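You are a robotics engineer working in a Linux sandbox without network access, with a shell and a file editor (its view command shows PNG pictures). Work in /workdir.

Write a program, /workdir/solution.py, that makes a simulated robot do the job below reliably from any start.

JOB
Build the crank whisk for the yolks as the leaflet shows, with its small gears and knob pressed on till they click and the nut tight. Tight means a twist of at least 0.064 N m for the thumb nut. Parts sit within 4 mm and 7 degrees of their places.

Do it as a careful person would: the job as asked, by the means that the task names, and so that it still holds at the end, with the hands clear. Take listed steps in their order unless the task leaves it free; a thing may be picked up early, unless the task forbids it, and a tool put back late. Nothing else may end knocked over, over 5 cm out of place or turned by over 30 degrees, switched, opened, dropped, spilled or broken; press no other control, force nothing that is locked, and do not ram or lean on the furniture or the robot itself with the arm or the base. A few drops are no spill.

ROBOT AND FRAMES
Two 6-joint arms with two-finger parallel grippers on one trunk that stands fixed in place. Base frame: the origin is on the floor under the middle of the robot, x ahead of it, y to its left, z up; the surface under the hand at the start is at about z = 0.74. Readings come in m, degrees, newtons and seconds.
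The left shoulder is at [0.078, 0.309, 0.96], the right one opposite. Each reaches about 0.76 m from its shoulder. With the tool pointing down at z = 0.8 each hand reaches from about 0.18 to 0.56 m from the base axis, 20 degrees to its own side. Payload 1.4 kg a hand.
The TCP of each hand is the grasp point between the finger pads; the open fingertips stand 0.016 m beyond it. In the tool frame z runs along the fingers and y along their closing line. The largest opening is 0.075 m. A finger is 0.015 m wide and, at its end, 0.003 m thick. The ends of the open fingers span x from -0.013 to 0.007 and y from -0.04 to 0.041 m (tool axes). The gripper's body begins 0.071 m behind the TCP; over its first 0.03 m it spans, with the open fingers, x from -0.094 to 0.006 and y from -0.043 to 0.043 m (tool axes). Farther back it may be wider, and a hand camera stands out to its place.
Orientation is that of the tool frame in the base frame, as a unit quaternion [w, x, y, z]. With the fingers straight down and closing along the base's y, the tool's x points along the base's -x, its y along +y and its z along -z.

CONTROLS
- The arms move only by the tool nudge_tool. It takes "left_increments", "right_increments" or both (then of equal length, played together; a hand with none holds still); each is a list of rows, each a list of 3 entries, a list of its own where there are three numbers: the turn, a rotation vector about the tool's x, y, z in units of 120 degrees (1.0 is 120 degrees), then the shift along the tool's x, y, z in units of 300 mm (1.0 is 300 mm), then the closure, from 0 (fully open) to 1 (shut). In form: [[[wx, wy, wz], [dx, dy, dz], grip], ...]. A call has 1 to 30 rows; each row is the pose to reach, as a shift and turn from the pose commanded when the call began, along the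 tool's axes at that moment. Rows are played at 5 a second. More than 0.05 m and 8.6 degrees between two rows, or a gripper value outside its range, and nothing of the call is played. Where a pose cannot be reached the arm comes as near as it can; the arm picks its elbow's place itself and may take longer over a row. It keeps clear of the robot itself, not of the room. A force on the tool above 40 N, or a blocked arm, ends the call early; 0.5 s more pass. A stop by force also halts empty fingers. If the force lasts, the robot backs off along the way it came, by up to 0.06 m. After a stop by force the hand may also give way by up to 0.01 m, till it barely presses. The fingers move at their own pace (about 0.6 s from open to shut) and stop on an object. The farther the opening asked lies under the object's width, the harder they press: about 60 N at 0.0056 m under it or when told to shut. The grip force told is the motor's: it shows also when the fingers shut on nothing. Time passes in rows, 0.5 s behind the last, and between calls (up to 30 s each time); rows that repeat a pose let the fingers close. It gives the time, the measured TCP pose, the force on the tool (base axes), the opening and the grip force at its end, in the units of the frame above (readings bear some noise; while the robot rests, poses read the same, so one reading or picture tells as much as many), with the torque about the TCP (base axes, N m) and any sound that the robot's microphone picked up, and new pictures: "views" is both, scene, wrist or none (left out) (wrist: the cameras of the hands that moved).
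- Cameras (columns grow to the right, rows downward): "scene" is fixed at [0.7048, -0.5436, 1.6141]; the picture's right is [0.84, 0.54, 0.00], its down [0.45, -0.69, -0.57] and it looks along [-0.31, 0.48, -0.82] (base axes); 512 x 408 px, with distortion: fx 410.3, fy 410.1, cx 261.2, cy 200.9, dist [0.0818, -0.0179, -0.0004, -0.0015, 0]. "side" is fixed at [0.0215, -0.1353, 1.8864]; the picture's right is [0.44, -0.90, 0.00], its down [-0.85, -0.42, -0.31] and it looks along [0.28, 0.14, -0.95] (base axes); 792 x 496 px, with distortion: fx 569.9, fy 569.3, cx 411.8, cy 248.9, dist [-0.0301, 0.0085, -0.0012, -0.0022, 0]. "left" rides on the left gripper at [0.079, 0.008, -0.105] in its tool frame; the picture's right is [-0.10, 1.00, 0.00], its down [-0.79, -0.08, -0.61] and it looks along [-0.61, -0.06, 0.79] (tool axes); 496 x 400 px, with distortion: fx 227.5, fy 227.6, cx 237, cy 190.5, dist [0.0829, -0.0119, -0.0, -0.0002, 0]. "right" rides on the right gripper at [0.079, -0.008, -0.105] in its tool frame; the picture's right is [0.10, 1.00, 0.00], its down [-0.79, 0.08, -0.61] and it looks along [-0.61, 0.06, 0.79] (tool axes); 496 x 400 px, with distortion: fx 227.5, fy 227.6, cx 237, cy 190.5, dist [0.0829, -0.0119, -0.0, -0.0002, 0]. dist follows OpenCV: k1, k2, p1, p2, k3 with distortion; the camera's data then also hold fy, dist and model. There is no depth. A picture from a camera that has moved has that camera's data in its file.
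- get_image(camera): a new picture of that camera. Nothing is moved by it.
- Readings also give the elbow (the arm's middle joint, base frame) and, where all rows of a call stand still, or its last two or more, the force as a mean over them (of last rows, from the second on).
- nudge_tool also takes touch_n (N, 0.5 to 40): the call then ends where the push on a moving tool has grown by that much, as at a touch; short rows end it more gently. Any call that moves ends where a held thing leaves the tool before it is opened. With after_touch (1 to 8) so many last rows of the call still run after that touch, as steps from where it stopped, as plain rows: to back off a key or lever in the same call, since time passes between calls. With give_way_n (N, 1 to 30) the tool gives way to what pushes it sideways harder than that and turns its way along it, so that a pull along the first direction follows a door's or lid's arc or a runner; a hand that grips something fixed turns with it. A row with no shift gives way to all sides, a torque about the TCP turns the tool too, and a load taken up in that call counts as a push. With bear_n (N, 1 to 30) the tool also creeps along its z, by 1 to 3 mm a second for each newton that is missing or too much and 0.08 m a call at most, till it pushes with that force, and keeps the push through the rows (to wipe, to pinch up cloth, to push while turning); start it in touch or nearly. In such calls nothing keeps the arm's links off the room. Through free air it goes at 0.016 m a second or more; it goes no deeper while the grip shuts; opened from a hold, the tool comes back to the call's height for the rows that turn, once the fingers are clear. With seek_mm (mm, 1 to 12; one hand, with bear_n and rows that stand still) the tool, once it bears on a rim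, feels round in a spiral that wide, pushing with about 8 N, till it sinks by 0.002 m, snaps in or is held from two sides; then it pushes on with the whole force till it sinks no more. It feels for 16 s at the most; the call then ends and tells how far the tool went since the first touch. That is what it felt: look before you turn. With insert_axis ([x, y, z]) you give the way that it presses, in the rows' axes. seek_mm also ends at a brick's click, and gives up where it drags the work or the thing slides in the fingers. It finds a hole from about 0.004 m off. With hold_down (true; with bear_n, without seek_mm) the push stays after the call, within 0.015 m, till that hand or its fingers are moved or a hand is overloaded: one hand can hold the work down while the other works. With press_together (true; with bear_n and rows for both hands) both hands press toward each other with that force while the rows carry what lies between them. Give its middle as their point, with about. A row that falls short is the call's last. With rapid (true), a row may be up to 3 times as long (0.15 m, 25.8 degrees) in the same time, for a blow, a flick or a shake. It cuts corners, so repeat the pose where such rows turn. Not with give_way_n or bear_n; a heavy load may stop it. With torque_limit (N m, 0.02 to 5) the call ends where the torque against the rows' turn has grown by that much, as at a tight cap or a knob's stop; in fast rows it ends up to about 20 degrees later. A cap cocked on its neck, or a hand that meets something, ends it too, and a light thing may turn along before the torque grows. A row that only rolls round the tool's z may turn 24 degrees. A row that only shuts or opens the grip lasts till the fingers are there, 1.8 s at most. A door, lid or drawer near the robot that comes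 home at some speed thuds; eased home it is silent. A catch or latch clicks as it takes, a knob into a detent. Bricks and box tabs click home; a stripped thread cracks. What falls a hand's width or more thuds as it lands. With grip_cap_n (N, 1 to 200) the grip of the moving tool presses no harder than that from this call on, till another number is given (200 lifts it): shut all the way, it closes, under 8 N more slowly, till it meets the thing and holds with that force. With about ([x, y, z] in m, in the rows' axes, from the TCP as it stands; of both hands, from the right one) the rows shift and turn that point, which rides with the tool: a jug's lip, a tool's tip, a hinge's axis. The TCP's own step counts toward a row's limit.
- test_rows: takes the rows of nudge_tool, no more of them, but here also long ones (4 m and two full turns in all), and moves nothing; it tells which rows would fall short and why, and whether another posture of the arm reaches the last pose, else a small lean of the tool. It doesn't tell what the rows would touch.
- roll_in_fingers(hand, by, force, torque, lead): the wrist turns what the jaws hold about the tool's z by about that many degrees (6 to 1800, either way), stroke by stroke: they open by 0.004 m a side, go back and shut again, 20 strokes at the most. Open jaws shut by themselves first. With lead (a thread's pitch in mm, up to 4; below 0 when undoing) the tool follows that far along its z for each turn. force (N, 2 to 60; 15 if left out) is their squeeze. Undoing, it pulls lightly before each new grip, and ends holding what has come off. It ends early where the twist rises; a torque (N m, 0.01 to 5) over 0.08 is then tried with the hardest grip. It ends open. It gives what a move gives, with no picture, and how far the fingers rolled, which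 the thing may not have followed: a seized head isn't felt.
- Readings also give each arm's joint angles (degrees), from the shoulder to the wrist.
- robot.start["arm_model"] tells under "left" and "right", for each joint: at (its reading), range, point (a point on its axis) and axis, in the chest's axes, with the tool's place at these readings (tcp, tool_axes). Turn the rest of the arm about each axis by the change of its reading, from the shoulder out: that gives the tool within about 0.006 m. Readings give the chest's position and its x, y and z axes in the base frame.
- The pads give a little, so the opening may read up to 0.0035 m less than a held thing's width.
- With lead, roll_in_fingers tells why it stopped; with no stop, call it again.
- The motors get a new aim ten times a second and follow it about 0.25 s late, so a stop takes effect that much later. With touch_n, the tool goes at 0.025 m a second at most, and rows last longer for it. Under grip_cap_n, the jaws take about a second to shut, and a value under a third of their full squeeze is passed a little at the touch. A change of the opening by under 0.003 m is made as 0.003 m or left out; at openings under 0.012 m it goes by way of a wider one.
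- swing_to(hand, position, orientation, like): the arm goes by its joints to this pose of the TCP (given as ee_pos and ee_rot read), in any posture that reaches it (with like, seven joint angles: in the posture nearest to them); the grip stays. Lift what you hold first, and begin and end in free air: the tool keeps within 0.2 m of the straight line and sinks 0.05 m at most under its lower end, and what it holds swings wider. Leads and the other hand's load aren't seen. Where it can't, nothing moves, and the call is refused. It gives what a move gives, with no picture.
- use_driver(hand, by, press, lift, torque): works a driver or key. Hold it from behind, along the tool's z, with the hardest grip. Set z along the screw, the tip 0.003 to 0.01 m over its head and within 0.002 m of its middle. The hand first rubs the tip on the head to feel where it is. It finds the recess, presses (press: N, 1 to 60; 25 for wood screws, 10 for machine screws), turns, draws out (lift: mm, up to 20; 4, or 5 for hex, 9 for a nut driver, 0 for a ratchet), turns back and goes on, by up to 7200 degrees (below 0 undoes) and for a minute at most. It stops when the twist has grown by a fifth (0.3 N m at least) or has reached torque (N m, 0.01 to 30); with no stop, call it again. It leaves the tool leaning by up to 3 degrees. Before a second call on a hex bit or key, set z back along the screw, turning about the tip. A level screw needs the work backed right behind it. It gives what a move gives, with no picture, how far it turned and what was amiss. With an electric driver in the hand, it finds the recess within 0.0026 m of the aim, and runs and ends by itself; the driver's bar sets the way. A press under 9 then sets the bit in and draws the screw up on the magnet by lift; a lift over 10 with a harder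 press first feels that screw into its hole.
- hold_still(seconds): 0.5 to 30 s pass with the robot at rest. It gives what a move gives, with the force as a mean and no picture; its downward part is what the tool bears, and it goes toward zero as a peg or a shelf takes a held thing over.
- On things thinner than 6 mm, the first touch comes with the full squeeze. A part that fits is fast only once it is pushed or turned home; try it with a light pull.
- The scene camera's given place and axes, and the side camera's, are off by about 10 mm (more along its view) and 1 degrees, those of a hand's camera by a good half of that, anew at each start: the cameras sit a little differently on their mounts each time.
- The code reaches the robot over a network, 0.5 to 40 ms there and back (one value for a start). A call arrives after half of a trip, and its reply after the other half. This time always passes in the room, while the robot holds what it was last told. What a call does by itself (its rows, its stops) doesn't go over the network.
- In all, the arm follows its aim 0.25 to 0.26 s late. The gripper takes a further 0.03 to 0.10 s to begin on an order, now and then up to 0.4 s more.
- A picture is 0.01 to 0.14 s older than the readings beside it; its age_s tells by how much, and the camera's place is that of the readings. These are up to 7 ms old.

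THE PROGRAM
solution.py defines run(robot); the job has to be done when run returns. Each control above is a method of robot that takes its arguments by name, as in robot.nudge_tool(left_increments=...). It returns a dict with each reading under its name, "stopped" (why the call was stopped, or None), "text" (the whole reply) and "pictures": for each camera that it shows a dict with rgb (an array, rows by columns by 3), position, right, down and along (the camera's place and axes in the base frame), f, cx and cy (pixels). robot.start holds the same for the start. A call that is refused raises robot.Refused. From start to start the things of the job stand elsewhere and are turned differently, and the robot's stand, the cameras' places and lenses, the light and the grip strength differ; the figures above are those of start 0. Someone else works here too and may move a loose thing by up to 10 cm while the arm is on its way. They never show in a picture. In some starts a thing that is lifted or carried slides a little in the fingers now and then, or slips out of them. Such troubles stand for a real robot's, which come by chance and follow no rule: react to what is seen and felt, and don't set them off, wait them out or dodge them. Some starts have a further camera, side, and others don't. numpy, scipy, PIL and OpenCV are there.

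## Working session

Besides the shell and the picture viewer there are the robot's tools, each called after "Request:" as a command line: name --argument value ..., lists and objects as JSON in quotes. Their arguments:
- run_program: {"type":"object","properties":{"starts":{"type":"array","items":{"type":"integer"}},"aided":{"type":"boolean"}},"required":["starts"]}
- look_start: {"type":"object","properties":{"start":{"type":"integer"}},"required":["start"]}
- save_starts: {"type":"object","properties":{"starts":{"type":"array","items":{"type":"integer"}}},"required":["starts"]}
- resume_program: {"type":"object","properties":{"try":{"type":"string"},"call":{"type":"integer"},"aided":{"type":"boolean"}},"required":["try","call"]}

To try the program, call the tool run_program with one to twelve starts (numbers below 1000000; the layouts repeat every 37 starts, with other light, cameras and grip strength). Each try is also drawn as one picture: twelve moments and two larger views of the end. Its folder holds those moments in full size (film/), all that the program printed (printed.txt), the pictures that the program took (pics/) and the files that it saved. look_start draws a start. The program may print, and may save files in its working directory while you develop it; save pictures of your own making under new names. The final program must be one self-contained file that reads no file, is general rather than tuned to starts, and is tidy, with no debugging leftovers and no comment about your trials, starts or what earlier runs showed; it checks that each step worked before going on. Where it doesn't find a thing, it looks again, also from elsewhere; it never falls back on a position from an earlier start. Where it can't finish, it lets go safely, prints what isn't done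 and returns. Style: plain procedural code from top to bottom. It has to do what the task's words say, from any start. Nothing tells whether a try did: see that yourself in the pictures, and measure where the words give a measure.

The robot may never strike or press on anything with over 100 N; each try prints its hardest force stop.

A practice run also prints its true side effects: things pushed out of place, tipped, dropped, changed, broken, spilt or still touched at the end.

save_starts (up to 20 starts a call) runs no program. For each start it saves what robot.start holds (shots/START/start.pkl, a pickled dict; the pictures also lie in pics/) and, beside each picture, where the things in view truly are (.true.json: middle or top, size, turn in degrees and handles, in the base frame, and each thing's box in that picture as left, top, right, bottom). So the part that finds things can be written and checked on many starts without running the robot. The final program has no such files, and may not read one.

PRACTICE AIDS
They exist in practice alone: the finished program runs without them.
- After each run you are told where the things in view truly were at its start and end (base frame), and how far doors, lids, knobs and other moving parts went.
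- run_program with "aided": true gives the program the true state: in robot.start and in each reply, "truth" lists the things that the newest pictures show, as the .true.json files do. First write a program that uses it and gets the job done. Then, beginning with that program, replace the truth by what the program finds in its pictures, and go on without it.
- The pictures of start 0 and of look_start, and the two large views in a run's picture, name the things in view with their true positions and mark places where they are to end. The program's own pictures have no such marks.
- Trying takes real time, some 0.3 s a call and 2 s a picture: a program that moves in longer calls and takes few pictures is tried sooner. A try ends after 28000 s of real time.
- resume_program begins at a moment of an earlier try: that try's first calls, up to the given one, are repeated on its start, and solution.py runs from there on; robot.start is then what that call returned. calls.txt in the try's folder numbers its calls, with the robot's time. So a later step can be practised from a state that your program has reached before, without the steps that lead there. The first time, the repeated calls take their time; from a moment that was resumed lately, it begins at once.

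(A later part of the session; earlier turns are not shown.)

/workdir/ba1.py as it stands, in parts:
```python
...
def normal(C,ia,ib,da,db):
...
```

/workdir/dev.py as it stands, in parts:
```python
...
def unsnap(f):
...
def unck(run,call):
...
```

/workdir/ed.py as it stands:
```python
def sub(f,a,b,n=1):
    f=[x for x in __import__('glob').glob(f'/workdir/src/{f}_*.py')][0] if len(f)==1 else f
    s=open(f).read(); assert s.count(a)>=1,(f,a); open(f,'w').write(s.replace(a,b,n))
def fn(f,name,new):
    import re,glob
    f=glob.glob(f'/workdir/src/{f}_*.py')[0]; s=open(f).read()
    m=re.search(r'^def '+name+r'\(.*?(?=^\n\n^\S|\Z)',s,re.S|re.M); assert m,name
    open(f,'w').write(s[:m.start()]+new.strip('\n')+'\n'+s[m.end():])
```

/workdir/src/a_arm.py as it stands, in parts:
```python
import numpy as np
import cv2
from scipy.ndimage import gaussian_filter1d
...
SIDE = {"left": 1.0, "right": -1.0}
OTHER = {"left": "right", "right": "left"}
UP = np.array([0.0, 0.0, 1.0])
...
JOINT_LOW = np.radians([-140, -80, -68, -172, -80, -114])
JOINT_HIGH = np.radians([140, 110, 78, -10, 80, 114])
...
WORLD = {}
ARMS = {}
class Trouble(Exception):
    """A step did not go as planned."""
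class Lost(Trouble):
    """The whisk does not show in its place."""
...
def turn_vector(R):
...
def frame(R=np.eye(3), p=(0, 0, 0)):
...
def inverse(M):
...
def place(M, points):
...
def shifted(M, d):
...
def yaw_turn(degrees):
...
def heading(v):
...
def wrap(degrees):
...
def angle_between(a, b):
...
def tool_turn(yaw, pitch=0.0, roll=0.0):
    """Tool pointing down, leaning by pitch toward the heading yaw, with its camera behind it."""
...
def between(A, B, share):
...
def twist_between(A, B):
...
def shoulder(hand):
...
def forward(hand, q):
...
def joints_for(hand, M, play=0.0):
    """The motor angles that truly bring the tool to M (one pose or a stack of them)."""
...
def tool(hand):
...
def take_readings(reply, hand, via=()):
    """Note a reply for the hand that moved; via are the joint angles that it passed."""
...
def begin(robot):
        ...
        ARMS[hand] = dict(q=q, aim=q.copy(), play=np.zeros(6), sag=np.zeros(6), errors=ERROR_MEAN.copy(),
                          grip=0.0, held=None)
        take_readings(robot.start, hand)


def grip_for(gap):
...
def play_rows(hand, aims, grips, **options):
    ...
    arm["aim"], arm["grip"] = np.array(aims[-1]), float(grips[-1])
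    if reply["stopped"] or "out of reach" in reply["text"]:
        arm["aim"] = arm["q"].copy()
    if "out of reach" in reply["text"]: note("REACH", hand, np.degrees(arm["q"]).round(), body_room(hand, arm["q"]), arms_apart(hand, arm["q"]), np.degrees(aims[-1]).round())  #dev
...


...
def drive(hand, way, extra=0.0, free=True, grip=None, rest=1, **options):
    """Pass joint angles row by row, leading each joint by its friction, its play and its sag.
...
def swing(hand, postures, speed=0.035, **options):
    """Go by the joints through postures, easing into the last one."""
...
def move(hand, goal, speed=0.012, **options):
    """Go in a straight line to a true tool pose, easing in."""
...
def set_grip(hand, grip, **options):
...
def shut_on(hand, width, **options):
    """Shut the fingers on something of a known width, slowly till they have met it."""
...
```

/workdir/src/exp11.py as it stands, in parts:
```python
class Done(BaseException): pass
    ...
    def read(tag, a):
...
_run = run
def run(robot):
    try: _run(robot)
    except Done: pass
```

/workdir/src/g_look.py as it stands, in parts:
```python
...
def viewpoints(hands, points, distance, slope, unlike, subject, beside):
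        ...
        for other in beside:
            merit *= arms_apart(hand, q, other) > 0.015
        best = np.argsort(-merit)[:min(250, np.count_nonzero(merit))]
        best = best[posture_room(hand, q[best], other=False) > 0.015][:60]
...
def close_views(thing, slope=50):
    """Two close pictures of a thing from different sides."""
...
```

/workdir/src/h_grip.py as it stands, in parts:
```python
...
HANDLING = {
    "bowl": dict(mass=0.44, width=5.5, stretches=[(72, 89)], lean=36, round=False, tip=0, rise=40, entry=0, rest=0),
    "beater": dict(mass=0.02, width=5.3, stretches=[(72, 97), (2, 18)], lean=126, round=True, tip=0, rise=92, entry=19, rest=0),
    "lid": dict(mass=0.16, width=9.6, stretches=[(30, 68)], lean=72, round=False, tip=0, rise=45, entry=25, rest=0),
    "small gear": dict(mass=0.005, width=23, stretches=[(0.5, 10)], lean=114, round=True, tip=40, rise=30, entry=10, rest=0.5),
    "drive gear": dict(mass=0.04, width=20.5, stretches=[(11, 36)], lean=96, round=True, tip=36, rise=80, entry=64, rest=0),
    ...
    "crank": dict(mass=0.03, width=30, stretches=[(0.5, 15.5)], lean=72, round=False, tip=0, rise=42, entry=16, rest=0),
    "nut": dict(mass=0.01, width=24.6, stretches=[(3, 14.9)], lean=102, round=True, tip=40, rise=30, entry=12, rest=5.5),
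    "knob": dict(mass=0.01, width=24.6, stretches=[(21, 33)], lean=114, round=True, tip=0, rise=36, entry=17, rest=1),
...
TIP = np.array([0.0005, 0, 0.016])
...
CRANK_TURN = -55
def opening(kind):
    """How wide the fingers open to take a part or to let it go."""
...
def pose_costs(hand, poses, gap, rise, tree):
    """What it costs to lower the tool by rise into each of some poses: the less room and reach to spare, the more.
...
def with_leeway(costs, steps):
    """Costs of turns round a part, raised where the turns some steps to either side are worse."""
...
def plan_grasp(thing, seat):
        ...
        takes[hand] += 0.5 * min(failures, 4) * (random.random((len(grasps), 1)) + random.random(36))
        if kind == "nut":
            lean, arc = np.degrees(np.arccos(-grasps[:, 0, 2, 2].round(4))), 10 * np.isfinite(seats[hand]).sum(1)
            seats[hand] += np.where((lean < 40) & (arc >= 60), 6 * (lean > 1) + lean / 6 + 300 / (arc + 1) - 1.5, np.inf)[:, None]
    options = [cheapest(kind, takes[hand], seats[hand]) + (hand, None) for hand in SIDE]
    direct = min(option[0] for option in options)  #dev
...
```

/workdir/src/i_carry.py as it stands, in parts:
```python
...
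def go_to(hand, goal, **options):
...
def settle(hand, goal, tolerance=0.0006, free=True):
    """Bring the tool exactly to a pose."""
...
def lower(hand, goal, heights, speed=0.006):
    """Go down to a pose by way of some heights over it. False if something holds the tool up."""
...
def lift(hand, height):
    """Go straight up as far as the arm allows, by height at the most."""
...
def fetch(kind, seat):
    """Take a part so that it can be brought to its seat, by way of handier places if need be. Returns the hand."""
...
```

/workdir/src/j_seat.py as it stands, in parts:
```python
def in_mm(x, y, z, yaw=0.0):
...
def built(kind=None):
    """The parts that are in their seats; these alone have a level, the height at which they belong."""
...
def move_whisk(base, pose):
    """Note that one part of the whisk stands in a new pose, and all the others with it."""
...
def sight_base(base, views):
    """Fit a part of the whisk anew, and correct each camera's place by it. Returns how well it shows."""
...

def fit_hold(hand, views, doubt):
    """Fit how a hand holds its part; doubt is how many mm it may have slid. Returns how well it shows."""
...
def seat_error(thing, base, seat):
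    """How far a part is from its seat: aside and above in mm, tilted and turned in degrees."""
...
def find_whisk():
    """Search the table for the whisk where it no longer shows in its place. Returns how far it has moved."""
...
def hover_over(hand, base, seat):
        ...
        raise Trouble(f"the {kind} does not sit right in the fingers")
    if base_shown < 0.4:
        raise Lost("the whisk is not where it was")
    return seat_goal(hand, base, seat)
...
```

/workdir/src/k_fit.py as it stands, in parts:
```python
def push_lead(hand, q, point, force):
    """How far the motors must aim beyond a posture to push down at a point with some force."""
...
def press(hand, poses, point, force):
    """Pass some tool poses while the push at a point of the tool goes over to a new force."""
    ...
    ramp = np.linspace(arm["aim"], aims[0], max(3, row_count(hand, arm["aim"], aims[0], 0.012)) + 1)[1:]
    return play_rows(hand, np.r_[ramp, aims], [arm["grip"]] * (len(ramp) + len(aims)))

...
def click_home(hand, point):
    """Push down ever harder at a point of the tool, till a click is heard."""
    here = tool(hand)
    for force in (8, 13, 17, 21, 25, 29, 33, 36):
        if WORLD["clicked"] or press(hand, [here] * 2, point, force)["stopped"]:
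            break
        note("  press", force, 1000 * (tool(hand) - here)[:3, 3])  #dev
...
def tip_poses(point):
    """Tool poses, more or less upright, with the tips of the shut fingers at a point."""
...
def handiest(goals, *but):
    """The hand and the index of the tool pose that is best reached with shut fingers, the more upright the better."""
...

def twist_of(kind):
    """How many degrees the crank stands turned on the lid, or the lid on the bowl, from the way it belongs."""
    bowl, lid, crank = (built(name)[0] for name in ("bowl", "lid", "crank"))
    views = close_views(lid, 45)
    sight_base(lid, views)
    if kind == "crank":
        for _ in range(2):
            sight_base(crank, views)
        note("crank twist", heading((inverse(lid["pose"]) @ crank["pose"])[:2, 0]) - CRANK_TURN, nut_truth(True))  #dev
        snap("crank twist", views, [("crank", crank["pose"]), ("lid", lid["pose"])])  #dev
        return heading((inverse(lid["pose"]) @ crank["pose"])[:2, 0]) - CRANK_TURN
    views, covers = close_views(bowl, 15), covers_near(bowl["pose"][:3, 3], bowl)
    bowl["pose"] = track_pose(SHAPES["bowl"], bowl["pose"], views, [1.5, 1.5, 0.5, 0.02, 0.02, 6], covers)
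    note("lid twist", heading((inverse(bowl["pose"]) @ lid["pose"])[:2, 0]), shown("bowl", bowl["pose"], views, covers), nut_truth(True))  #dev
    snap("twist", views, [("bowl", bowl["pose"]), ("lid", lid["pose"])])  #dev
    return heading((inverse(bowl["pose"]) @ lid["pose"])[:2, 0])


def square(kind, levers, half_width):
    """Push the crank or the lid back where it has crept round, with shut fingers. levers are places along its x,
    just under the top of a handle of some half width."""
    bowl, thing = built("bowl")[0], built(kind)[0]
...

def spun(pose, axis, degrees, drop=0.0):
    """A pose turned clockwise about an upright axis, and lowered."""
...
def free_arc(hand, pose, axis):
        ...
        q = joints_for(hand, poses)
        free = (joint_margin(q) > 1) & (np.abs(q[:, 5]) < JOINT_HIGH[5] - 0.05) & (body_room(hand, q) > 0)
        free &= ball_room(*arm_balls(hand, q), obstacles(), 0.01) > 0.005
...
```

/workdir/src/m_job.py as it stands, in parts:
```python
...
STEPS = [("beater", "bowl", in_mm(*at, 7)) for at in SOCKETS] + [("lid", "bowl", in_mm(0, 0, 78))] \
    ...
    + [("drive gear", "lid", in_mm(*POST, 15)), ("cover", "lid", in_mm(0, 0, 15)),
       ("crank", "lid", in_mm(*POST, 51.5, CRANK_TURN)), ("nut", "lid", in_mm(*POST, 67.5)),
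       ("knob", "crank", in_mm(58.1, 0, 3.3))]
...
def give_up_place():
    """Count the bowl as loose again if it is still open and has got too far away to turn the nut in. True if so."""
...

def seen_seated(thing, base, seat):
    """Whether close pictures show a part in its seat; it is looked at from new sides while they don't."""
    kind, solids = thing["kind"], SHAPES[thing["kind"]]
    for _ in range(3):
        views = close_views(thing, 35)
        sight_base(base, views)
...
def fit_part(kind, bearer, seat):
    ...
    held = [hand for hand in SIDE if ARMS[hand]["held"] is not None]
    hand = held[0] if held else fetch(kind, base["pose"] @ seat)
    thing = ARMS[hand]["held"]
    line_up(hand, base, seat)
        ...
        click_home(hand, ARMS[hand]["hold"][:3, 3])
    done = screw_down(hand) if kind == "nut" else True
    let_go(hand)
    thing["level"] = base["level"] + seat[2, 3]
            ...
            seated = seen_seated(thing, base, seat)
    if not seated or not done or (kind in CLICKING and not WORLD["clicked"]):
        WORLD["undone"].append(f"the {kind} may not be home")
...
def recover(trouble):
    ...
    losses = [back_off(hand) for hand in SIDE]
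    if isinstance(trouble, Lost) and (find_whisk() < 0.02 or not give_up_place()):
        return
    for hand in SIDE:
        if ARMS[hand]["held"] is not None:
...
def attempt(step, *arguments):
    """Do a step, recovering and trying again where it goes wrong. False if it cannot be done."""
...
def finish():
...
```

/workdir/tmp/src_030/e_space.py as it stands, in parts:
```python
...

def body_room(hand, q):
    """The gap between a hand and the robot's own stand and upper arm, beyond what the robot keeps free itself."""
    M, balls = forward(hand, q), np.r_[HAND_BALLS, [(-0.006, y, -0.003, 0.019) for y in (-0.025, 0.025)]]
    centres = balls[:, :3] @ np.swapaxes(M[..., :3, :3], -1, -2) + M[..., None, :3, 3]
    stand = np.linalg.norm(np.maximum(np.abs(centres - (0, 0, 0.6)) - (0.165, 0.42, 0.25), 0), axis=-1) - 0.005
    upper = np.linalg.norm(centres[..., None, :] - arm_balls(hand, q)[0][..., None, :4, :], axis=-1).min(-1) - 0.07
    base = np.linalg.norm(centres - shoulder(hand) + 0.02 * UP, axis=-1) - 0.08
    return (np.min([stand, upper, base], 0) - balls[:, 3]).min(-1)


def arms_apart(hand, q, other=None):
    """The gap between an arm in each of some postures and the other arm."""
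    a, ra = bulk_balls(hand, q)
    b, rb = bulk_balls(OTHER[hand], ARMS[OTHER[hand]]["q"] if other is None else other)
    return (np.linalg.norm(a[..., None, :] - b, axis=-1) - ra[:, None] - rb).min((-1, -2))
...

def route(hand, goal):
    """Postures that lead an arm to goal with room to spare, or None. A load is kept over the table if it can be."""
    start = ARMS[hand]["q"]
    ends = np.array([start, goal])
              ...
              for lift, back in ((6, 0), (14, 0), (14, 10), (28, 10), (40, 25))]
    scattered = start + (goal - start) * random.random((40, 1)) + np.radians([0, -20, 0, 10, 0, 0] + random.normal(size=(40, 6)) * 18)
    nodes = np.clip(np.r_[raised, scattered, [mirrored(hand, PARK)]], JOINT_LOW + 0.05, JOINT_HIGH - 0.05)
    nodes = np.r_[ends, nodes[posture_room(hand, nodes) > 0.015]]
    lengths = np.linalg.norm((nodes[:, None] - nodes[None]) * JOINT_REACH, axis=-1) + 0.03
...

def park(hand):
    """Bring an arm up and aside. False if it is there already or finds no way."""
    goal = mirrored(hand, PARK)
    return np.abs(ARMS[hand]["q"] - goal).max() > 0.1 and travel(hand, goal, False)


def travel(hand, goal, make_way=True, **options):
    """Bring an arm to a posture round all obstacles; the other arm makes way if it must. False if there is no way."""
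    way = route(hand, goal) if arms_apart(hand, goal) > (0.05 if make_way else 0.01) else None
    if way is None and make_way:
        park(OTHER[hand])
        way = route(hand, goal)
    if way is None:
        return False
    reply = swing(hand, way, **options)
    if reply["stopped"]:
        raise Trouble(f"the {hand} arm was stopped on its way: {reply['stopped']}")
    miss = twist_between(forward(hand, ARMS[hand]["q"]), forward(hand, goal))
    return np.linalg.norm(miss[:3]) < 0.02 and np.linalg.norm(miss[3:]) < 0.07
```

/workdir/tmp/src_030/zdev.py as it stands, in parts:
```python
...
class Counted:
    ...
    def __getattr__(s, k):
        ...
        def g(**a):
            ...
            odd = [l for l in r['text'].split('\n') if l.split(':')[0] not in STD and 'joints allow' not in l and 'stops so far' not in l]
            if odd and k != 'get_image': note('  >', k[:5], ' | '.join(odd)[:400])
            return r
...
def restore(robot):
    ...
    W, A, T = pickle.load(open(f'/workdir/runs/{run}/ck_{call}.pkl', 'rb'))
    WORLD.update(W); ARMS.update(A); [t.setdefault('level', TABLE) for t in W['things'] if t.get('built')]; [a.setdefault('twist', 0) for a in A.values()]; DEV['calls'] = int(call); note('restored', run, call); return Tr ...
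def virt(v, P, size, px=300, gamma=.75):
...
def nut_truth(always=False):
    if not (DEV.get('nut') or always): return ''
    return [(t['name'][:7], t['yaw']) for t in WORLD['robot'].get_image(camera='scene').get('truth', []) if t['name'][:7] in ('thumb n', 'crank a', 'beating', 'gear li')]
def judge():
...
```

```bash
cd /workdir; rm -rf tmp/src_033; cp -r src tmp/src_033
cat > t.py <<'E'
from ed import *
sub('a','import numpy as np\n','import re\n\nimport numpy as np\n')
fn('a','play_rows','''
def rows_for(hand, aims, grips):
    steps = inverse(forward(hand, ARMS[hand]["aim"])) @ forward(hand, aims)
    return {hand + "_increments": [[(np.degrees(turn_vector(D[:3, :3])) / 120).tolist(), (D[:3, 3] / 0.3).tolist(), float(g)]
                                   for D, g in zip(steps, grips)]}


def play_rows(hand, aims, grips, **options):
    """Send motor aims as the rows of one call. The arm halts before a row that it cannot reach, and is then barred."""
    arm, robot, aims = ARMS[hand], WORLD["robot"], np.array(aims)
    short = np.any(aims != arm["aim"]) and re.search(r"short: row (\\d+)", robot.test_rows(**rows_for(hand, aims, grips))["text"])
    if short:
        note("BARRED", hand, np.degrees(aims[int(short[1]) - 1]).round(), body_room(hand, aims[int(short[1]) - 1]), arms_apart(hand, aims[int(short[1]) - 1]), short.string[:150])  #dev
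        count = int(short[1]) - 1
        aims[count:] = aims[count - 1] if count else arm["aim"]
    reply = robot.nudge_tool(**rows_for(hand, aims, grips), **options)
    take_readings(reply, hand, [] if reply["stopped"] else list(aims))
    missed = re.search(r"out of reach.*?row (\\d+)", reply["text"])
    if missed:
        note("REACH", hand, np.degrees(arm["q"]).round(), body_room(hand, arm["q"]), arms_apart(hand, arm["q"]), np.degrees(aims[-1]).round())  #dev
        aims = np.r_[[arm["aim"]], aims][:int(missed[1])]
    arm.update(aim=arm["q"].copy() if reply["stopped"] else aims[-1], grip=float(grips[-1]), barred=bool(short or missed))
    return reply
''')
sub('a','''if reply["stopped"] or "out of reach" in reply["text"]:
            return reply''','''if reply["stopped"] or arm["barred"]:
            return reply''')
sub('a','grip=0.0, held=None)','grip=0.0, held=None, barred=False, trail=[q])')
fn('e','body_room','''
def body_room(hand, q):
    """The gap between a hand and the robot's own stand and upper arm, or between the arm and the robot's mast,
    beyond what the robot keeps free itself."""
    M, balls = forward(hand, q), np.r_[HAND_BALLS, [(-0.006, y, -0.003, 0.019) for y in (-0.025, 0.025)]]
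    centres = balls[:, :3] @ np.swapaxes(M[..., :3, :3], -1, -2) + M[..., None, :3, 3]
    links, radii = arm_balls(hand, q)
    stand = np.linalg.norm(np.maximum(np.abs(centres - (0, 0, 0.6)) - (0.165, 0.42, 0.25), 0), axis=-1) - 0.005
    upper = np.linalg.norm(centres[..., None, :] - links[..., None, :4, :], axis=-1).min(-1) - 0.07
    base = np.linalg.norm(centres - shoulder(hand) + 0.02 * UP, axis=-1) - 0.08
    both = np.concatenate([centres, links], -2)
    mast = np.hypot(both[..., 0] + 0.035, both[..., 1]) - 0.07 - 0.1 * (both[..., 2] > 1.38) - np.r_[balls[:, 3], radii]
    return np.minimum((np.min([stand, upper, base], 0) - balls[:, 3]).min(-1), mast.min(-1))
''')
sub('e','''def route(hand, goal):
    """Postures that lead an arm to goal with room to spare, or None. A load is kept over the table if it can be."""
''','''def route(hand, goal, count):
    """Postures that lead an arm to goal with room to spare, or None; count tells how many are tried at random.
    A load is kept over the table if it can be."""
''')
sub('e','''    scattered = start + (goal - start) * random.random((40, 1)) + np.radians([0, -20, 0, 10, 0, 0] + random.normal(size=(40, 6)) * 18)
    nodes = np.clip(np.r_[raised, scattered, [mirrored(hand, PARK)]], JOINT_LOW + 0.05, JOINT_HIGH - 0.05)
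''','''    scattered = start + (goal - start) * np.clip(random.uniform(-0.2, 1.2, (count, 1)), 0, 1)
    scattered += np.radians([0, -20, 0, 10, 0, 0] + random.normal(size=(count, 6)) * 18) * random.uniform(0.4, 1.3, (count, 1))
    nodes = np.clip(np.r_[raised, scattered, ARMS[hand]["trail"], [mirrored(hand, PARK)]], JOINT_LOW + 0.05, JOINT_HIGH - 0.05)
''')
fn('e','park','''
def park(hand):
    """Bring an arm up and aside. False if it finds no way."""
    goal = mirrored(hand, PARK)
    return np.abs(ARMS[hand]["q"] - goal).max() < 0.1 or any(travel(hand, goal, False) for _ in range(2))
''')
fn('e','travel','''
def travel(hand, goal, make_way=True, **options):
    """Bring an arm to a posture round all obstacles; the other arm makes way if it must. False if there is no way."""
    way = route(hand, goal, 50) if arms_apart(hand, goal) > (0.05 if make_way else 0.01) else None
    if way is None and make_way and not park(OTHER[hand]) and park(hand):
        park(OTHER[hand])
    if way is None and arms_apart(hand, goal) > 0.01:
        way = route(hand, goal, 120)
    if way is None:
        return False
    ARMS[hand]["trail"] = np.r_[[ARMS[hand]["q"]], way]
    reply = swing(hand, way, **options)
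    if reply["stopped"]:
        raise Trouble(f"the {hand} arm was stopped on its way: {reply['stopped']}")
    miss = twist_between(forward(hand, ARMS[hand]["q"]), forward(hand, goal))
    return np.linalg.norm(miss[:3]) < 0.02 and np.linalg.norm(miss[3:]) < 0.07
''')
sub('g','''            merit *= arms_apart(hand, q, other) > 0.015
''','''            merit *= np.interp(arms_apart(hand, q, other), (0.015, 0.016, 0.06), (0, 0.7, 1))
''')
sub('h','''        if kind == "nut":
            lean, arc = np.degrees(np.arccos(-grasps[:, 0, 2, 2].round(4))), 10 * np.isfinite(seats[hand]).sum(1)
            seats[hand] += np.where((lean < 40) & (arc >= 60), 6 * (lean > 1) + lean / 6 + 300 / (arc + 1) - 1.5, np.inf)[:, None]
''','')
sub('h','rise=30, entry=12, rest=5.5)','rise=25, entry=6.5, rest=0)')
sub('h','stretches=[(3, 14.9)]','stretches=[(3, 14.9)]')
E
python3 t.py; grep -n "3, 14.9\|NUT_\|THREAD" src/*.py | grep -v "^src/exp"; grep -h "base crank" runs/033_start35/log.txt | awk '{print $5}' | tr '\n' ' '; echo;  grep -h "base crank" runs/033_start[0-5]/log.txt runs/030*/log.txt | awk '{print $5}' | sort -n | head -20 | tr '\n' ' '
```

```text
src/d_parts.py:59:    "nut": [revolved([(3.05, 0), (13.55, 0), (13.55, 3), (12.3, 3.5), (12.3, 14.9), (3.05, 14.9)])],
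src/h_grip.py:15:    "nut": dict(mass=0.01, width=24.6, stretches=[(3, 14.9)], lean=102, round=True, tip=40, rise=25, entry=6.5, rest=0),
src/h_grip.py:20:NUT_PUSH = 8.0
src/h_grip.py:21:NUT_TWIST = 0.13
src/h_grip.py:22:THREAD, PITCH = 2160, 0.001
src/k_fit.py:184:        press(hand, [spun(start, axis, angle, drop)], foot, 2.5 * NUT_PUSH)
src/k_fit.py:189:    press(hand, [spun(start, axis, angle_of(hand, start, angle), drop)], foot, 2.5 * NUT_PUSH)
src/k_fit.py:208:    its stop, with NUT_TWIST more torque than it took while it ran freely."""
src/k_fit.py:218:    while not tight and turned < THREAD + 1080:
src/k_fit.py:219:        drop = PITCH * min(turned, THREAD) / 360
src/k_fit.py:223:        press(hand, [spun(start, axis, angle, drop)], foot, NUT_PUSH)
src/k_fit.py:224:        step = np.clip((THREAD - 30 - turned) / 24, 1, 6)
src/k_fit.py:226:        poses = np.array([spun(start, axis, angle + t, PITCH * min(turned + t, THREAD) / 360) for t in turns])
src/k_fit.py:228:        push = np.array([push_lead(hand, q, place(M, foot), NUT_PUSH) for q, M in zip(way, poses)])
src/k_fit.py:232:        if stopped or THREAD - 5 < turned + turns[-1] < THREAD + 60:
src/k_fit.py:236:            enough = np.mean(running) + max(NUT_TWIST - 0.01 * max(stops - 7, 0), 0.075)
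src/k_fit.py:237:            tight = tighten(hand, start, axis, angles, PITCH * min(turned + reached - angle, THREAD) / 360, enough)
src/k_fit.py:239:        elif turned + turns[-1] < THREAD - 90:
src/k_fit.py:242:    press(hand, [spun(start, axis, angle, PITCH * min(turned, THREAD) / 360)], foot, 0)
0.343 0.342 0.287 0.332 0.315 0.255 0.349 0.436 0.379 0.397 0.556 0.583 0.53 0.554 0.417 0.244 0.494 0.578 0.528 0.522 0.626 0.581 0.343 0.524 0.615 0.59 
0.904 0.918 0.963 0.972 1.008 1.015 1.027 1.039 1.043 1.045 1.047 1.049 1.052 1.056 1.065 1.07 1.07 1.076 1.077 1.087 
```

```bash
cd /workdir; cat > t.py <<'E'
from ed import *
sub('src/zdev.py',"if odd and k != 'get_image'","if odd and k not in ('get_image', 'test_rows')")
sub('src/zdev.py',"[a.setdefault('twist', 0) for a in A.values()]","[(a.setdefault('barred', False), a.setdefault('trail', [a['q']])) for a in A.values()]")
sub('h','''NUT_PUSH = 8.0
NUT_TWIST = 0.13
THREAD, PITCH = 2160, 0.001
''','''NUT_FOOT = np.array([-0.001, 0, 0.0213])
NUT_PUSH, NUT_TWIST = 8.0, 0.13
THREAD, PITCH = 2160, 0.001
''')
sub('j','''    if base_shown < 0.4:
''','''    if base_shown < (0.7 if base["kind"] == "crank" else 0.4):
''')
sub('j','''def fit_hold(''','''def sight_part(thing, base):
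    """Fit a part on the whisk anew in close pictures. False if it does not show there."""
    kind, solids, views = thing["kind"], SHAPES[thing["kind"]], close_views(thing, 35)
    sight_base(base, views)
    covers = covers_near(thing["pose"][:3, 3], thing)
    pose = hunt_pose(solids, thing["pose"], views, [1, 1, 1.5, 2, 2, 3], covers)
    pose = fit_pose(solids, pose, views, [2, 2, 2, 2, 2, 5], covers, (3, 2, 1.5))
    note("sight", kind, shown(kind, pose, views, covers), 1000 * (inverse(base["pose"]) @ pose)[:3, 3])  #dev
    snap("check " + kind, views, [(kind, pose), (base["kind"], base["pose"])])  #dev
    if shown(kind, pose, views, covers) < 0.5:
        return False
    thing["pose"] = pose
    return True


def sight_crank(lid, views):
    """Fit the crank anew, however far it has turned on its post."""
    crank = built("crank")[0]
    for _ in range(2):
        score = sight_base(crank, views)
    if score < 0.9:
        poses = [lid["pose"] @ in_mm(*POST, 51.5, yaw) for yaw in range(0, 360, 3)]
        covers = [(SHAPES[thing["kind"]], thing["pose"]) for thing in built() if thing["kind"] not in ("crank", "knob")]
        best = max([crank["pose"]] + [track_pose(SHAPES["crank"], pose, views, [1, 1, 0.05, 0.02, 0.02, 2], covers) for _, pose
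                                      in search_pose(SHAPES["crank"], poses, views, np.zeros((1, 3)), 1.0, covers)[:3]],
                   key=lambda pose: support(SHAPES["crank"], pose, views, covers))
        move_whisk(crank, best)
        score = sight_base(crank, views)
    if score < 0.6:
        raise Lost("the crank is not to be seen")


def fit_hold(''')
sub('k','''        if WORLD["clicked"] or press(hand, [here] * 2, point, force)["stopped"]:''','''        if WORLD["clicked"] or press(hand, [here] * 2, point, force)["stopped"] or ARMS[hand]["barred"]:''')
sub('k','''    here = tool(hand)
    for force in (8,''','''    here = tool(hand)
    if arms_apart(hand, ARMS[hand]["q"]) < 0.07:
        park(OTHER[hand])
    for force in (8,''')
sub('k','''    sight_base(lid, views)
    if kind == "crank":
        for _ in range(2):
            sight_base(crank, views)
''','''    if sight_base(lid, views) < 0.4:
        raise Lost("the whisk is not where it was")
    if kind == "crank":
        sight_crank(lid, views)
''')
fn('k','square','''
def square(kind, levers, half_width, tolerance=2.5):
    """Push the crank or the lid back where it has crept round, with shut fingers. levers are places along its x,
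    just under the top of a handle of some half width."""
    bowl, thing = built("bowl")[0], built(kind)[0]
    reach, short, meant = abs(levers[0][0]), 0.0, None
    for _ in range(16):
        twist = twist_of(kind)
        if abs(twist) < tolerance:
            return
        if meant == 0:
            short, tolerance = (short + twist if short * twist >= 0 else 0.0), min(tolerance + 0.8, max(tolerance, 6))
        meant = twist - np.clip(twist, -22, 22)
        squared = thing["pose"] @ frame(yaw_turn(meant - twist))
        way = -np.sign(twist * levers[0][0]) * squared[:3, 1]
        ends = np.concatenate([tip_poses(place(squared, lever)) for lever in levers])
        balls = hand_balls(0.0)
        for M in ends:
            centres = place(M, balls[:, :3]) - place(M, TIP)
            M[:3, 3] -= way * (half_width + (centres @ way + balls[:, 3])[centres[:, 2] < 0.0105].max())
        begins = shifted(ends, -way * (0.008 + 1.05 * reach * np.radians(abs(twist - meant))))
        hand, best = handiest(begins)
        set_grip(hand, 1.0)
        go_to(hand, shifted(begins[best], UP * 0.03))
        if lower(hand, begins[best], (0.015, 0)):
            move(hand, shifted(ends[best], way * min(0.001 + reach * np.radians(abs(short)), 0.008)), 0.001, free=False)
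            move(hand, between(ends[best], begins[best], 0.5), 0.002, free=False)
            unmoved = bowl["pose"]
            move_whisk(thing, squared)
            bowl["pose"] = unmoved
        lift(hand, 0.04)
    raise Trouble(f"the {kind} stands turned")
''')
s=open('src/k_fit.py').read()
s=s[:s.index('def spun(')].rstrip('\n')+'\n'
open('src/k_fit.py','w').write(s)
open('src/l_nut.py','w').write('''

def spun(start, degrees, turned=0.0):
    """A tool pose on the nut, turned clockwise round it, and lowered as far as the nut sinks when it is turned so far."""
    R, axis = yaw_turn(-degrees), place(start, NUT_FOOT)
    return frame(R, axis - R @ axis - UP * PITCH * min(turned, THREAD) / 360) @ start


def free_arc(hand, start, nut):
    """How many degrees back and on the tool can turn round the nut."""
    ends = []
    for way in (-1, 1):
        poses = np.array([spun(start, way * angle, turned) for angle in range(5, 225, 5) for turned in (0, THREAD)])
        q = joints_for(hand, poses)
        free = (joint_margin(q) > 1) & (np.abs(q[:, 5]) < JOINT_HIGH[5] - 0.05) & (body_room(hand, q) > 0.01)
        free &= ball_room(*arm_balls(hand, q), obstacles(), 0.01) > 0.005
        free &= hand_room(poses, HAND_BALLS, obstacles(nut)) > 0.005
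        ends.append(way * 5 * (np.cumprod(free).sum() // 2))
    return ends


def nut_grip(nut, foot):
    """The hand and the tool pose for the longest strokes round a nut whose foot is at some place, and their arc."""
    options = []
    for hand in SIDE:
        for lean in (0, 6, -6, 12, -12, 20, -20):
            turns = np.array([tool_turn(yaw, lean) for yaw in range(0, 360, 10)])
            poses = frame(turns, foot - turns @ NUT_FOOT)
            costs = with_leeway(pose_costs(hand, poses, opening("nut"), 0.025, obstacles(nut)), 2)
            if np.isfinite(costs).any():
                first, last = free_arc(hand, poses[costs.argmin()], nut)
                merit = np.log(last - first + 1) - abs(lean) / 14 + 0.3 * WORLD["failures"] * WORLD["random"].random()
                options += [(merit, hand, poses[costs.argmin()], first, last)] * int(last - first >= 40)
    if not options:
        raise Trouble("there is no room to turn the nut")
    note("nut grip", [(o[1][0], round(angle_between(o[2][:3, 2], -UP)), o[3], o[4], round(o[0], 2)) for o in options])  #dev
    return max(options, key=lambda option: option[0])[1:]


def twist_felt(hand):
    """The torque against a clockwise turn, as a mean over some readings."""
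    twists = []
    for _ in range(4):
        take_readings(WORLD["robot"].hold_still(seconds=0.5), hand)
        twists.append(ARMS[hand]["twist"])
    return np.mean(twists)


def angle_of(hand, start, near):
    """How many degrees the tool has turned clockwise from a pose, given about how many it is."""
    return near + wrap(heading(start[:2, 1]) - heading(tool(hand)[:2, 1]) - near)


def tighten(hand, start, angles, turned, enough):
    """Bear down hard, so that the lid keeps still, and twist on through some angles till the torque is enough.
    True if it got so. The twist is then taken off, without turning the nut back."""
    for angle in angles:
        press(hand, [spun(start, angle, turned)], NUT_FOOT, 2.5 * NUT_PUSH)
        twist = twist_felt(hand)
        note("  tighten", angle, angle_of(hand, start, angle), twist, enough, nut_truth())  #dev
        if twist > enough:
            break
    press(hand, [spun(start, angle_of(hand, start, angle), turned)], NUT_FOOT, 2.5 * NUT_PUSH)
    return twist > enough


def release_nut(hand, pose):
    press(hand, [pose], NUT_FOOT, 0)
    set_grip(hand, grip_for(opening("nut")), grip_cap_n=200)


def grip_nut(hand, pose):
    """Take the nut where it sits on its stud, softly at first."""
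    width = HANDLING["nut"]["width"] / 1000
    settle(hand, pose, 0.0008)
    shut_on(hand, width, grip_cap_n=15)
    set_grip(hand, 1.0, grip_cap_n=200)
    note("  grip nut", 1000 * (tool(hand) - pose)[:3, 3], 1000 * ARMS[hand]["gap"])  #dev
    if abs(ARMS[hand]["gap"] - width) > 0.004 or np.linalg.norm((tool(hand) - pose)[:3, 3]) > 0.007:
        raise Trouble("the nut is not between the fingers")


def run_down(hand, nut, start, first, last):
    """Turn the nut stroke by stroke, pushing down to keep the whisk still. True once it is tight: it has met
    its stop, with NUT_TWIST more torque than it took while it ran freely."""
    arm, angle, stops, running = ARMS[hand], 0.0, 0, [0.035]
    for strokes in range(200):
        turned = nut["turned"]
        if turned > THREAD + 1080 or last - first < 20:
            break
        if angle > last - 4 or not strokes:
            release_nut(hand, spun(start, angle, turned))
            drive(hand, joints_for(hand, np.array([spun(start, a, turned) for a in np.r_[angle:first:-6, first]])), free=False)
            angle = first = angle_of(hand, start, (angle + first) / 2) + 3 if arm["barred"] else first
            grip_nut(hand, spun(start, angle, turned))
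        press(hand, [spun(start, angle, turned)], NUT_FOOT, NUT_PUSH)
        step = np.clip((THREAD - 30 - turned) / 24, 1, 6)
        turns = step * np.arange(1, 1 + np.clip((last - angle + 2) // step, 1, 24))
        poses = np.array([spun(start, angle + t, turned + t) for t in turns])
        way = joints_for(hand, poses)
        push = np.array([push_lead(hand, q, place(M, NUT_FOOT), NUT_PUSH) for q, M in zip(way, poses)])
        stopped = drive(hand, way, push, free=False, rest=0, torque_limit=0.1)["stopped"]
        reached, tight = angle + turns[-1], False
        note("  turn", round(turned), round(angle), round(angle_of(hand, start, reached)), arm["twist"], round(1000 * (tool(hand) - start)[2, 3], 1), stopped, nut_truth())  #dev
        if arm["barred"] and not stopped:
            reached = last = angle_of(hand, start, reached)
        elif stopped or THREAD - 5 < turned + turns[-1] < THREAD + 60:
            stops += 1
            reached = angle_of(hand, start, reached)
            angles = np.arange(reached, max(min(reached + 9, last + 2), reached + 2.5), 0.6)
            enough = np.mean(running) + max(NUT_TWIST - 0.01 * max(stops - 7, 0), 0.075)
            tight = tighten(hand, start, angles, turned + reached - angle, enough)
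            reached = angle_of(hand, start, reached)
        elif turned + turns[-1] < THREAD - 90:
            stops, running = 0, running + [arm["twist"]]
        angle, nut["turned"] = reached, turned + reached - angle
        if tight:
            note("  screwed", nut["turned"], arm["twist"], nut_truth())  #dev
            return True
    return False


def nut_height(nut, lid):
    """How far the nut is seen to sit over the end of its thread."""
    if not any(sight_part(nut, lid) for _ in range(3)):
        raise Lost("the nut is not to be seen on its stud")
    return (inverse(lid["pose"]) @ nut["pose"])[2, 3] - 0.0675


def screw_down():
    """Screw the nut tight from wherever it sits on its stud."""
    nut, lid = built("nut")[0], built("lid")[0]
    turned = THREAD - 360 * nut_height(nut, lid) / PITCH
    if abs(nut.setdefault("turned", 0.0) - turned) > 720:
        nut["turned"] = np.clip(turned, 0, THREAD - 60)
    hand, start, first, last = nut_grip(nut, place(lid["pose"], in_mm(*POST, 67.5)[:3, 3]) + UP * PITCH * THREAD / 360)
    if not (park(OTHER[hand]) or park(hand) and park(OTHER[hand])):
        raise Trouble("the other arm cannot make way")
    set_grip(hand, grip_for(opening("nut")))
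    go_to(hand, shifted(start, UP * 0.025))
    if not lower(hand, spun(start, 0, nut["turned"]), (0.012, 0)):
        raise Trouble("the fingers do not get round the nut")
    try:
        tight = run_down(hand, nut, start, first, last)
    finally:
        release_nut(hand, spun(start, angle_of(hand, start, (first + last) / 2), nut["turned"]))
        nut["pose"] = lid["pose"] @ in_mm(*POST, 67.5 + 1000 * PITCH * max(THREAD - nut["turned"], 0) / 360)
        lift(hand, 0.04)
    if not tight or nut_height(nut, lid) > 0.002:
        raise Trouble("the nut is not tight")
''')
fn('m','seen_seated','''
def seen_seated(thing, base, seat):
    """Whether close pictures show a part in its seat; it is looked at from new sides while they don't."""
    return any(sight_part(thing, base) and (np.abs(seat_error(thing, base, seat)) < (3.5, 3, 7, 6)).all() for _ in range(3))
''')
sub('m','in_mm(*POST, 67.5))','in_mm(*POST, 73.2))')
sub('m','''    done = screw_down(hand) if kind == "nut" else True
''','')
sub('m','if not seated or not done or','note("check", kind, seated, seat_error(thing, base, seat))  #dev\n    if not seated or')
sub('m','''    hand = held[0] if held else fetch(kind, base["pose"] @ seat)
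''','''    if kind == "knob" and not held:
        square("crank", [(0.045, 0, -0.007), (0.035, 0, -0.007)], 0.0075, 10)
    hand = held[0] if held else fetch(kind, base["pose"] @ seat)
''')
sub('m','''    if isinstance(trouble, Lost) and (find_whisk() < 0.02 or not give_up_place()):
        return
''','''    if isinstance(trouble, Lost) and (find_whisk() < 0.02 or not give_up_place()) and not built("nut"):
        return
''')
fn('m','run','''
def run(robot):
    robot = Counted(robot)  #dev
    begin(robot)
    steps = list(STEPS)
    if attempt(survey):
        steps = steps[max(len(built()) - 1, 0):]  #dev
        while steps and (steps[0][0] != "knob" or attempt(screw_down)) and attempt(fit_part, *steps[0]):
            steps.pop(0)
            checkpoint("before " + (steps[0][0] if steps else "end"))  #dev
    if steps:
        WORLD["undone"].append("not fitted: " + ", ".join(step[0] for step in steps))
    else:
        attempt(square, "crank", [(0.0581, 0, 0.026)], 0.0124, 3)
        attempt(square, "lid", [(-0.118, 0, 0.014), (-0.1, 0, 0.014)], 0.0107, 2.5)
    finish()
    for line in WORLD["undone"]:
        print("Not done:", line)
    judge()  #dev
''')
E
python3 t.py; cat > t.py <<'E'
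from dev import *
def note(*a): print(*a)
def nut_truth(*a): return ''
# crank re-find
for f in ['runs/033_start35/s1285_cranktwist.pgz','runs/033_start35/s1311_cranktwist.pgz']+sorted(glob.glob('runs/033_start6/s*cranktwist.pgz')):
    V,items,tr=unsnap(f); WORLD['things']=[t for t in WORLD['things'] if t['kind']!='knob']
    lid=built('lid')[0]; t0=time.time(); sight_crank(lid,V)
    print(f,heading(built('crank')[0]['pose'][:2,0]),[t['yaw'] for t in tr if t['name']=='crank arm'],time.time()-t0)
for run in sorted(glob.glob('runs/033*')):
    c=[l for l in open(run+'/log.txt') if 'CHECKPOINT before knob' in l][0].split()[0][1:]
    unck(run[5:],c); WORLD['failures']=0
    for a in ARMS.values(): a.setdefault('trail',[a['q']])
    nut,lid=built('nut')[0],built('lid')[0]; t0=time.time()
    r=nut_grip(nut, place(lid["pose"], in_mm(*POST, 67.5)[:3, 3]) + UP * PITCH * THREAD / 360); print(run,r[0],r[2:],round(time.time()-t0,1))
for run,call in (('033_start35',640),('033_start6',752)):
    unck(run,call)
    for a in ARMS.values(): a.setdefault('trail',[a['q']])
    oh=[h for h in SIDE if ARMS[h]['held'] is None][0]
    for n in (50,50,120,120):
        t0=time.time(); w=route(oh,mirrored(oh,PARK),n); print(n,round(time.time()-t0,1),None if w is None else np.degrees(w).round().tolist())
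E
python3 t.py 2>&1 | grep -v "^  base" | cut -c1-250
```

```text
runs/033_start35/s1285_cranktwist.pgz 23.075576680877557 [24.0] 3.0796241760253906
runs/033_start35/s1311_cranktwist.pgz 23.57623141452878 [24.0] 2.8998100757598877
runs/033_start6/s2102_cranktwist.pgz 170.7808015199982 [171.0] 3.1039445400238037
runs/033_start6/s2115_cranktwist.pgz 171.98732656745688 [171.0] 3.332003593444824
runs/033_start0 left (np.int64(-210), np.int64(20)) 0.2
runs/033_start1 left (np.int64(-205), np.int64(25)) 0.2
runs/033_start3 left (np.int64(-25), np.int64(200)) 0.2
runs/033_start33 left (np.int64(-200), np.int64(30)) 0.2
runs/033_start34 left (np.int64(-30), np.int64(200)) 0.3
runs/033_start35 left (np.int64(-115), np.int64(110)) 0.3
runs/033_start36 left (np.int64(-115), np.int64(105)) 0.2
runs/033_start4 left (np.int64(-110), np.int64(115)) 0.2
runs/033_start5 left (np.int64(-20), np.int64(210)) 0.2
runs/033_start6 left (np.int64(-115), np.int64(105)) 0.2
50 2.0 None
50 2.1 None
120 3.0 None
120 3.1 None
50 0.7 [[65.0, 31.0, 8.0, -56.0, -66.0, 59.0], [12.0, 3.0, 27.0, -42.0, -37.0, 12.0], [-40.0, -20.0, 15.0, -17.0, -0.0, -40.0]]
50 0.9 None
120 1.3 [[69.0, 40.0, -12.0, -37.0, -55.0, 23.0], [31.0, -6.0, 13.0, -13.0, -23.0, -39.0], [-40.0, -20.0, 15.0, -17.0, -0.0, -40.0]]
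120 1.2 [[61.0, 39.0, 5.0, -48.0, -36.0, 43.0], [43.0, 13.0, 11.0, -39.0, -38.0, 48.0], [-40.0, -20.0, 15.0, -17.0, -0.0, -40.0]]
```

```bash
cd /workdir; cat > t2.py <<'E'
from dev import *
E_=[]
for f in sorted(glob.glob('runs/03[03]*/s*_cranktwist.pgz')):
    V,items,tr=unsnap(f); d={t['name']:t for t in tr}
    if 'gear cover' not in d: continue
    lid,cover=built('lid')[0],built('cover')[0]
    covers=covers_near(cover['pose'][:3,3],cover)
    start=frame(yaw_turn(heading(lid['pose'][:2,0])),(lid['pose']@in_mm(0,0,15))[:3,3])
    p=start
    for _ in range(2): p=track_pose(SHAPES['cover'],p,V,[1.5,1.5,.2,.05,.05,5],covers)
    m=heading((inverse(lid['pose'])@p)[:2,0]); t=wrap(d['gear cover']['yaw']-d['gear lid']['yaw'])
    E_.append(m-t); print(f[5:22],round(m,1),t,round(shown('cover',p,V,covers),2),end=' | ')
print(np.std(E_),np.abs(E_).max())
E
python3 t2.py
```

```text
030_start17/s0979 0.6 1.0 1.33 | 030_start18/s1115 -0.8 -1.0 1.33 | 030_start18/s1127 -0.7 -1.0 1.29 | 030_start19/s1141 -1.4 -1.0 1.54 | 030_start26/s1152 -0.4 0.0 1.42 | 030_start27/s1252 -0.3 0.0 1.49 | 030_start27/s1264 0.7 0.0 1.53 | 030_start28/s0876 -0.4 0.0 1.48 | 030_start29/s1152 1.0 1.0 1.46 | 030_start30/s0939 2.9 3.0 1.34 | 030_start30/s0952 3.9 3.0 1.44 | 030_start30/s0966 3.5 3.0 1.51 | 030_start31/s1062 -0.8 -1.0 1.38 | 030_start32/s0975 0.7 1.0 1.54 | 033_start0/s1024_ 0.2 0.0 1.52 | 033_start0/s1036_ 0.6 0.0 1.35 | 033_start0/s1048_ 0.9 0.0 1.45 | 033_start1/s0982_ -0.0 0.0 1.61 | 033_start1/s0994_ 0.1 0.0 1.43 | 033_start1/s1008_ 0.7 0.0 1.29 | 033_start3/s1024_ 0.3 0.0 1.53 | 033_start3/s1040_ 0.9 0.0 1.49 | 033_start33/s0940 1.4 1.0 1.31 | 033_start33/s0955 0.5 1.0 1.33 | 033_start33/s0967 0.6 1.0 1.3 | 033_start34/s0903 7.5 8.0 1.36 | 033_start34/s0920 7.8 8.0 1.33 | 033_start35/s1285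 -0.9 0.0 1.21 | 033_start35/s1298 -1.1 0.0 1.06 | 033_start35/s1311 0.3 0.0 1.19 | 033_start36/s1270 0.0 -1.0 1.56 | 033_start4/s1179_ 0.6 -1.0 1.52 | 033_start5/s0980_ 0.2 1.0 1.34 | 033_start6/s2102_ 0.1 0.0 1.41 | 033_start6/s2115_ -0.1 0.0 1.2 | 0.5847789311344447 1.5831560510953289
```

```bash
cd /workdir; cat > t.py <<'E'
from ed import *
fn('k','twist_of','''
def twist_of(kind):
    """How many degrees the crank or the cover stands turned on the lid, or the lid on the bowl, from the way it belongs."""
    bowl, lid, crank, cover = (built(name)[0] for name in ("bowl", "lid", "crank", "cover"))
    views = close_views(lid, 45)
    if sight_base(lid, views) < 0.4:
        raise Lost("the whisk is not where it was")
    if kind == "crank":
        sight_crank(lid, views)
        note("crank twist", heading((inverse(lid["pose"]) @ crank["pose"])[:2, 0]) - CRANK_TURN, nut_truth(True))  #dev
        snap("crank twist", views, [("crank", crank["pose"]), ("lid", lid["pose"])])  #dev
        return wrap(heading((inverse(lid["pose"]) @ crank["pose"])[:2, 0]) - CRANK_TURN)
    thing, views = (cover, views) if kind == "cover" else (bowl, close_views(bowl, 15))
    covers = covers_near(thing["pose"][:3, 3], thing)
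    for _ in range(2):
        thing["pose"] = track_pose(SHAPES[thing["kind"]], thing["pose"], views, [1.5, 1.5, 0.4, 0.02, 0.02, 6], covers)
    twist = heading((inverse(lid["pose"]) @ thing["pose"])[:2, 0])
    note(kind, "twist", twist if kind == "cover" else -twist, shown(thing["kind"], thing["pose"], views, covers), nut_truth(True))  #dev
    snap("twist", views, [(thing["kind"], thing["pose"]), ("lid", lid["pose"])])  #dev
    return twist if kind == "cover" else -twist
''')
open('src/k_fit.py','a').write('''

def square_cover():
    """Drag the cover back with the fingertips on its top, where it has crept round."""
    cover, spot = built("cover")[0], np.array([-0.03, -0.045, 0.0194])
    for drags in range(6):
        twist = twist_of("cover")
        if abs(twist) < 3.5 + 0.4 * drags:
            return
        begins = tip_poses(place(cover["pose"], spot))
        way = cover["pose"][:3, :3] @ np.cross(spot, UP) * np.radians(twist) * (1.2 + 0.4 * drags)
        hand, best = handiest(begins, cover)
        set_grip(hand, 1.0)
        go_to(hand, shifted(begins[best], UP * 0.03))
        lower(hand, begins[best], (0.005, 0), 0.003)
        press(hand, [shifted(begins[best], way * share) for share in np.linspace(0, 1, 10)], TIP, 4)
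        lift(hand, 0.04)
    raise Trouble("the cover stands turned")
''')
sub('m','''        attempt(square, "lid",''','''        attempt(square_cover)
        attempt(square, "lid",''')
sub('m','''    for hand in SIDE:
        for set_free in''','''    for hand in ("left", "right", "left"):
        for set_free in''')
sub('src/zdev.py',"'beating', 'gear li')","'beating', 'gear li', 'gear co')")
sub('B',"lid twist","lid twist\\|cover twist\\|BARRED\\|REACH\\|leant")
E
python3 t.py; ./build.sh src/zdev.py; grep -n CHECKPOINT runs/033_start34/log.txt | tail -3; echo "033_start34 898" > ck.txt
```

```text
2861 solution.py
250:[812 274s] CHECKPOINT before knob
259:[839 278s] CHECKPOINT over knob
304:[898 283s] CHECKPOINT before end
Traceback (most recent call last):
  File "/workdir/t.py", line 48, in <module>
    sub('B',"lid twist","lid twist\\|cover twist\\|BARRED\\|REACH\\|leant")
    ~~~^^^^^^^^^^^^^^^^^^^^^^^^^^^^^^^^^^^^^^^^^^^^^^^^^^^^^^^^^^^^^^^^^^^^
  File "/workdir/ed.py", line 2, in sub
    f=[x for x in __import__('glob').glob(f'/workdir/src/{f}_*.py')][0] if len(f)==1 else f
      ~~~~~~~~~~~~~~~~~~~~~~~~~~~~~~~~~~~~~~~~~~~~~~~~~~~~~~~~~~~~~~^^^
IndexError: list index out of range
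```

```bash
cd /workdir; sed -i 's/lid twist/lid twist\\|cover twist\\|BARRED\\|REACH\\|leant/' B; cat B
```

```text
#!/bin/bash
# B run: brief of a batch
for d in $(ls -dv /workdir/runs/$1_start*); do echo "== $(basename $d) $(tail -1 $d/log.txt | cut -d']' -f1)]"; grep -h 'TROUBLE\|CRASH\|lid twist\|cover twist\|BARRED\|REACH\|leant\|find whisk\|thud\|crack' $d/log.txt | sed -E "s/'attempt', //; s/'fit_part', //; s/; the commanded pose is now the measured one//; s/ \[\('beating.*//" | cut -c1-170 | head -${N:-12}; done
```

Request:
resume_program --try "033_start34" --call 898 --aided true

```text
start 34: the program ran to its end; ended at 2591 s after 545 calls; force stops 0; side effects: none; picture: runs/034_start34/film.png
truly, at the start (base frame, m): beating bowl middle [0.464, 0.206, 0.784], turned -88.0 degrees; wire beater middle [0.434, 0.564, 0.763], turned -170.0 degrees; wire beater middle [0.308, 0.546, 0.755], turned 178.0 degrees; gear lid middle [0.557, 0.433, 0.789], turned 91.0 degrees; drive gear middle [0.526, -0.265, 0.772], turned 36.0 degrees; gear cover middle [0.582, 0.0, 0.766], turned -170.0 degrees; crank arm middle [0.585, 0.152, 0.75], turned 73.0 degrees; small gear middle [0.369, -0.061, 0.758], turned -81.0 degrees; small gear middle [0.275, -0.001, 0.748], turned 140.0 degrees; thumb nut middle [0.317, -0.135, 0.757], turned -174.0 degrees; crank knob middle [0.643, -0.239, 0.752], turned 40.0 degrees; gear board middle [0.47, -0.11, 0.745], turned -92.0 degrees; beater board middle [0.463, 0.432, 0.753], turned -95.0 degrees
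truly, at the end (base frame, m): beating bowl middle [0.349, 0.104, 0.784], turned -177.0 degrees; wire beater middle [0.327, 0.118, 0.796], turned 2.0 degrees; gear lid middle [0.376, 0.105, 0.857], turned -176.0 degrees; drive gear middle [0.351, 0.079, 0.859], turned 142.0 degrees; gear cover middle [0.348, 0.103, 0.85], turned -170.0 degrees; crank arm middle [0.335, 0.098, 0.878], turned 130.0 degrees; small gear middle [0.369, 0.121, 0.842], turned 129.0 degrees; small gear middle [0.327, 0.117, 0.842], turned -56.0 degrees; thumb nut middle [0.351, 0.079, 0.893], turned -150.0 degrees; crank knob middle [0.314, 0.124, 0.891], turned 166.0 degrees; beater board middle [0.463, 0.432, 0.753], turned -95.0 degrees
```

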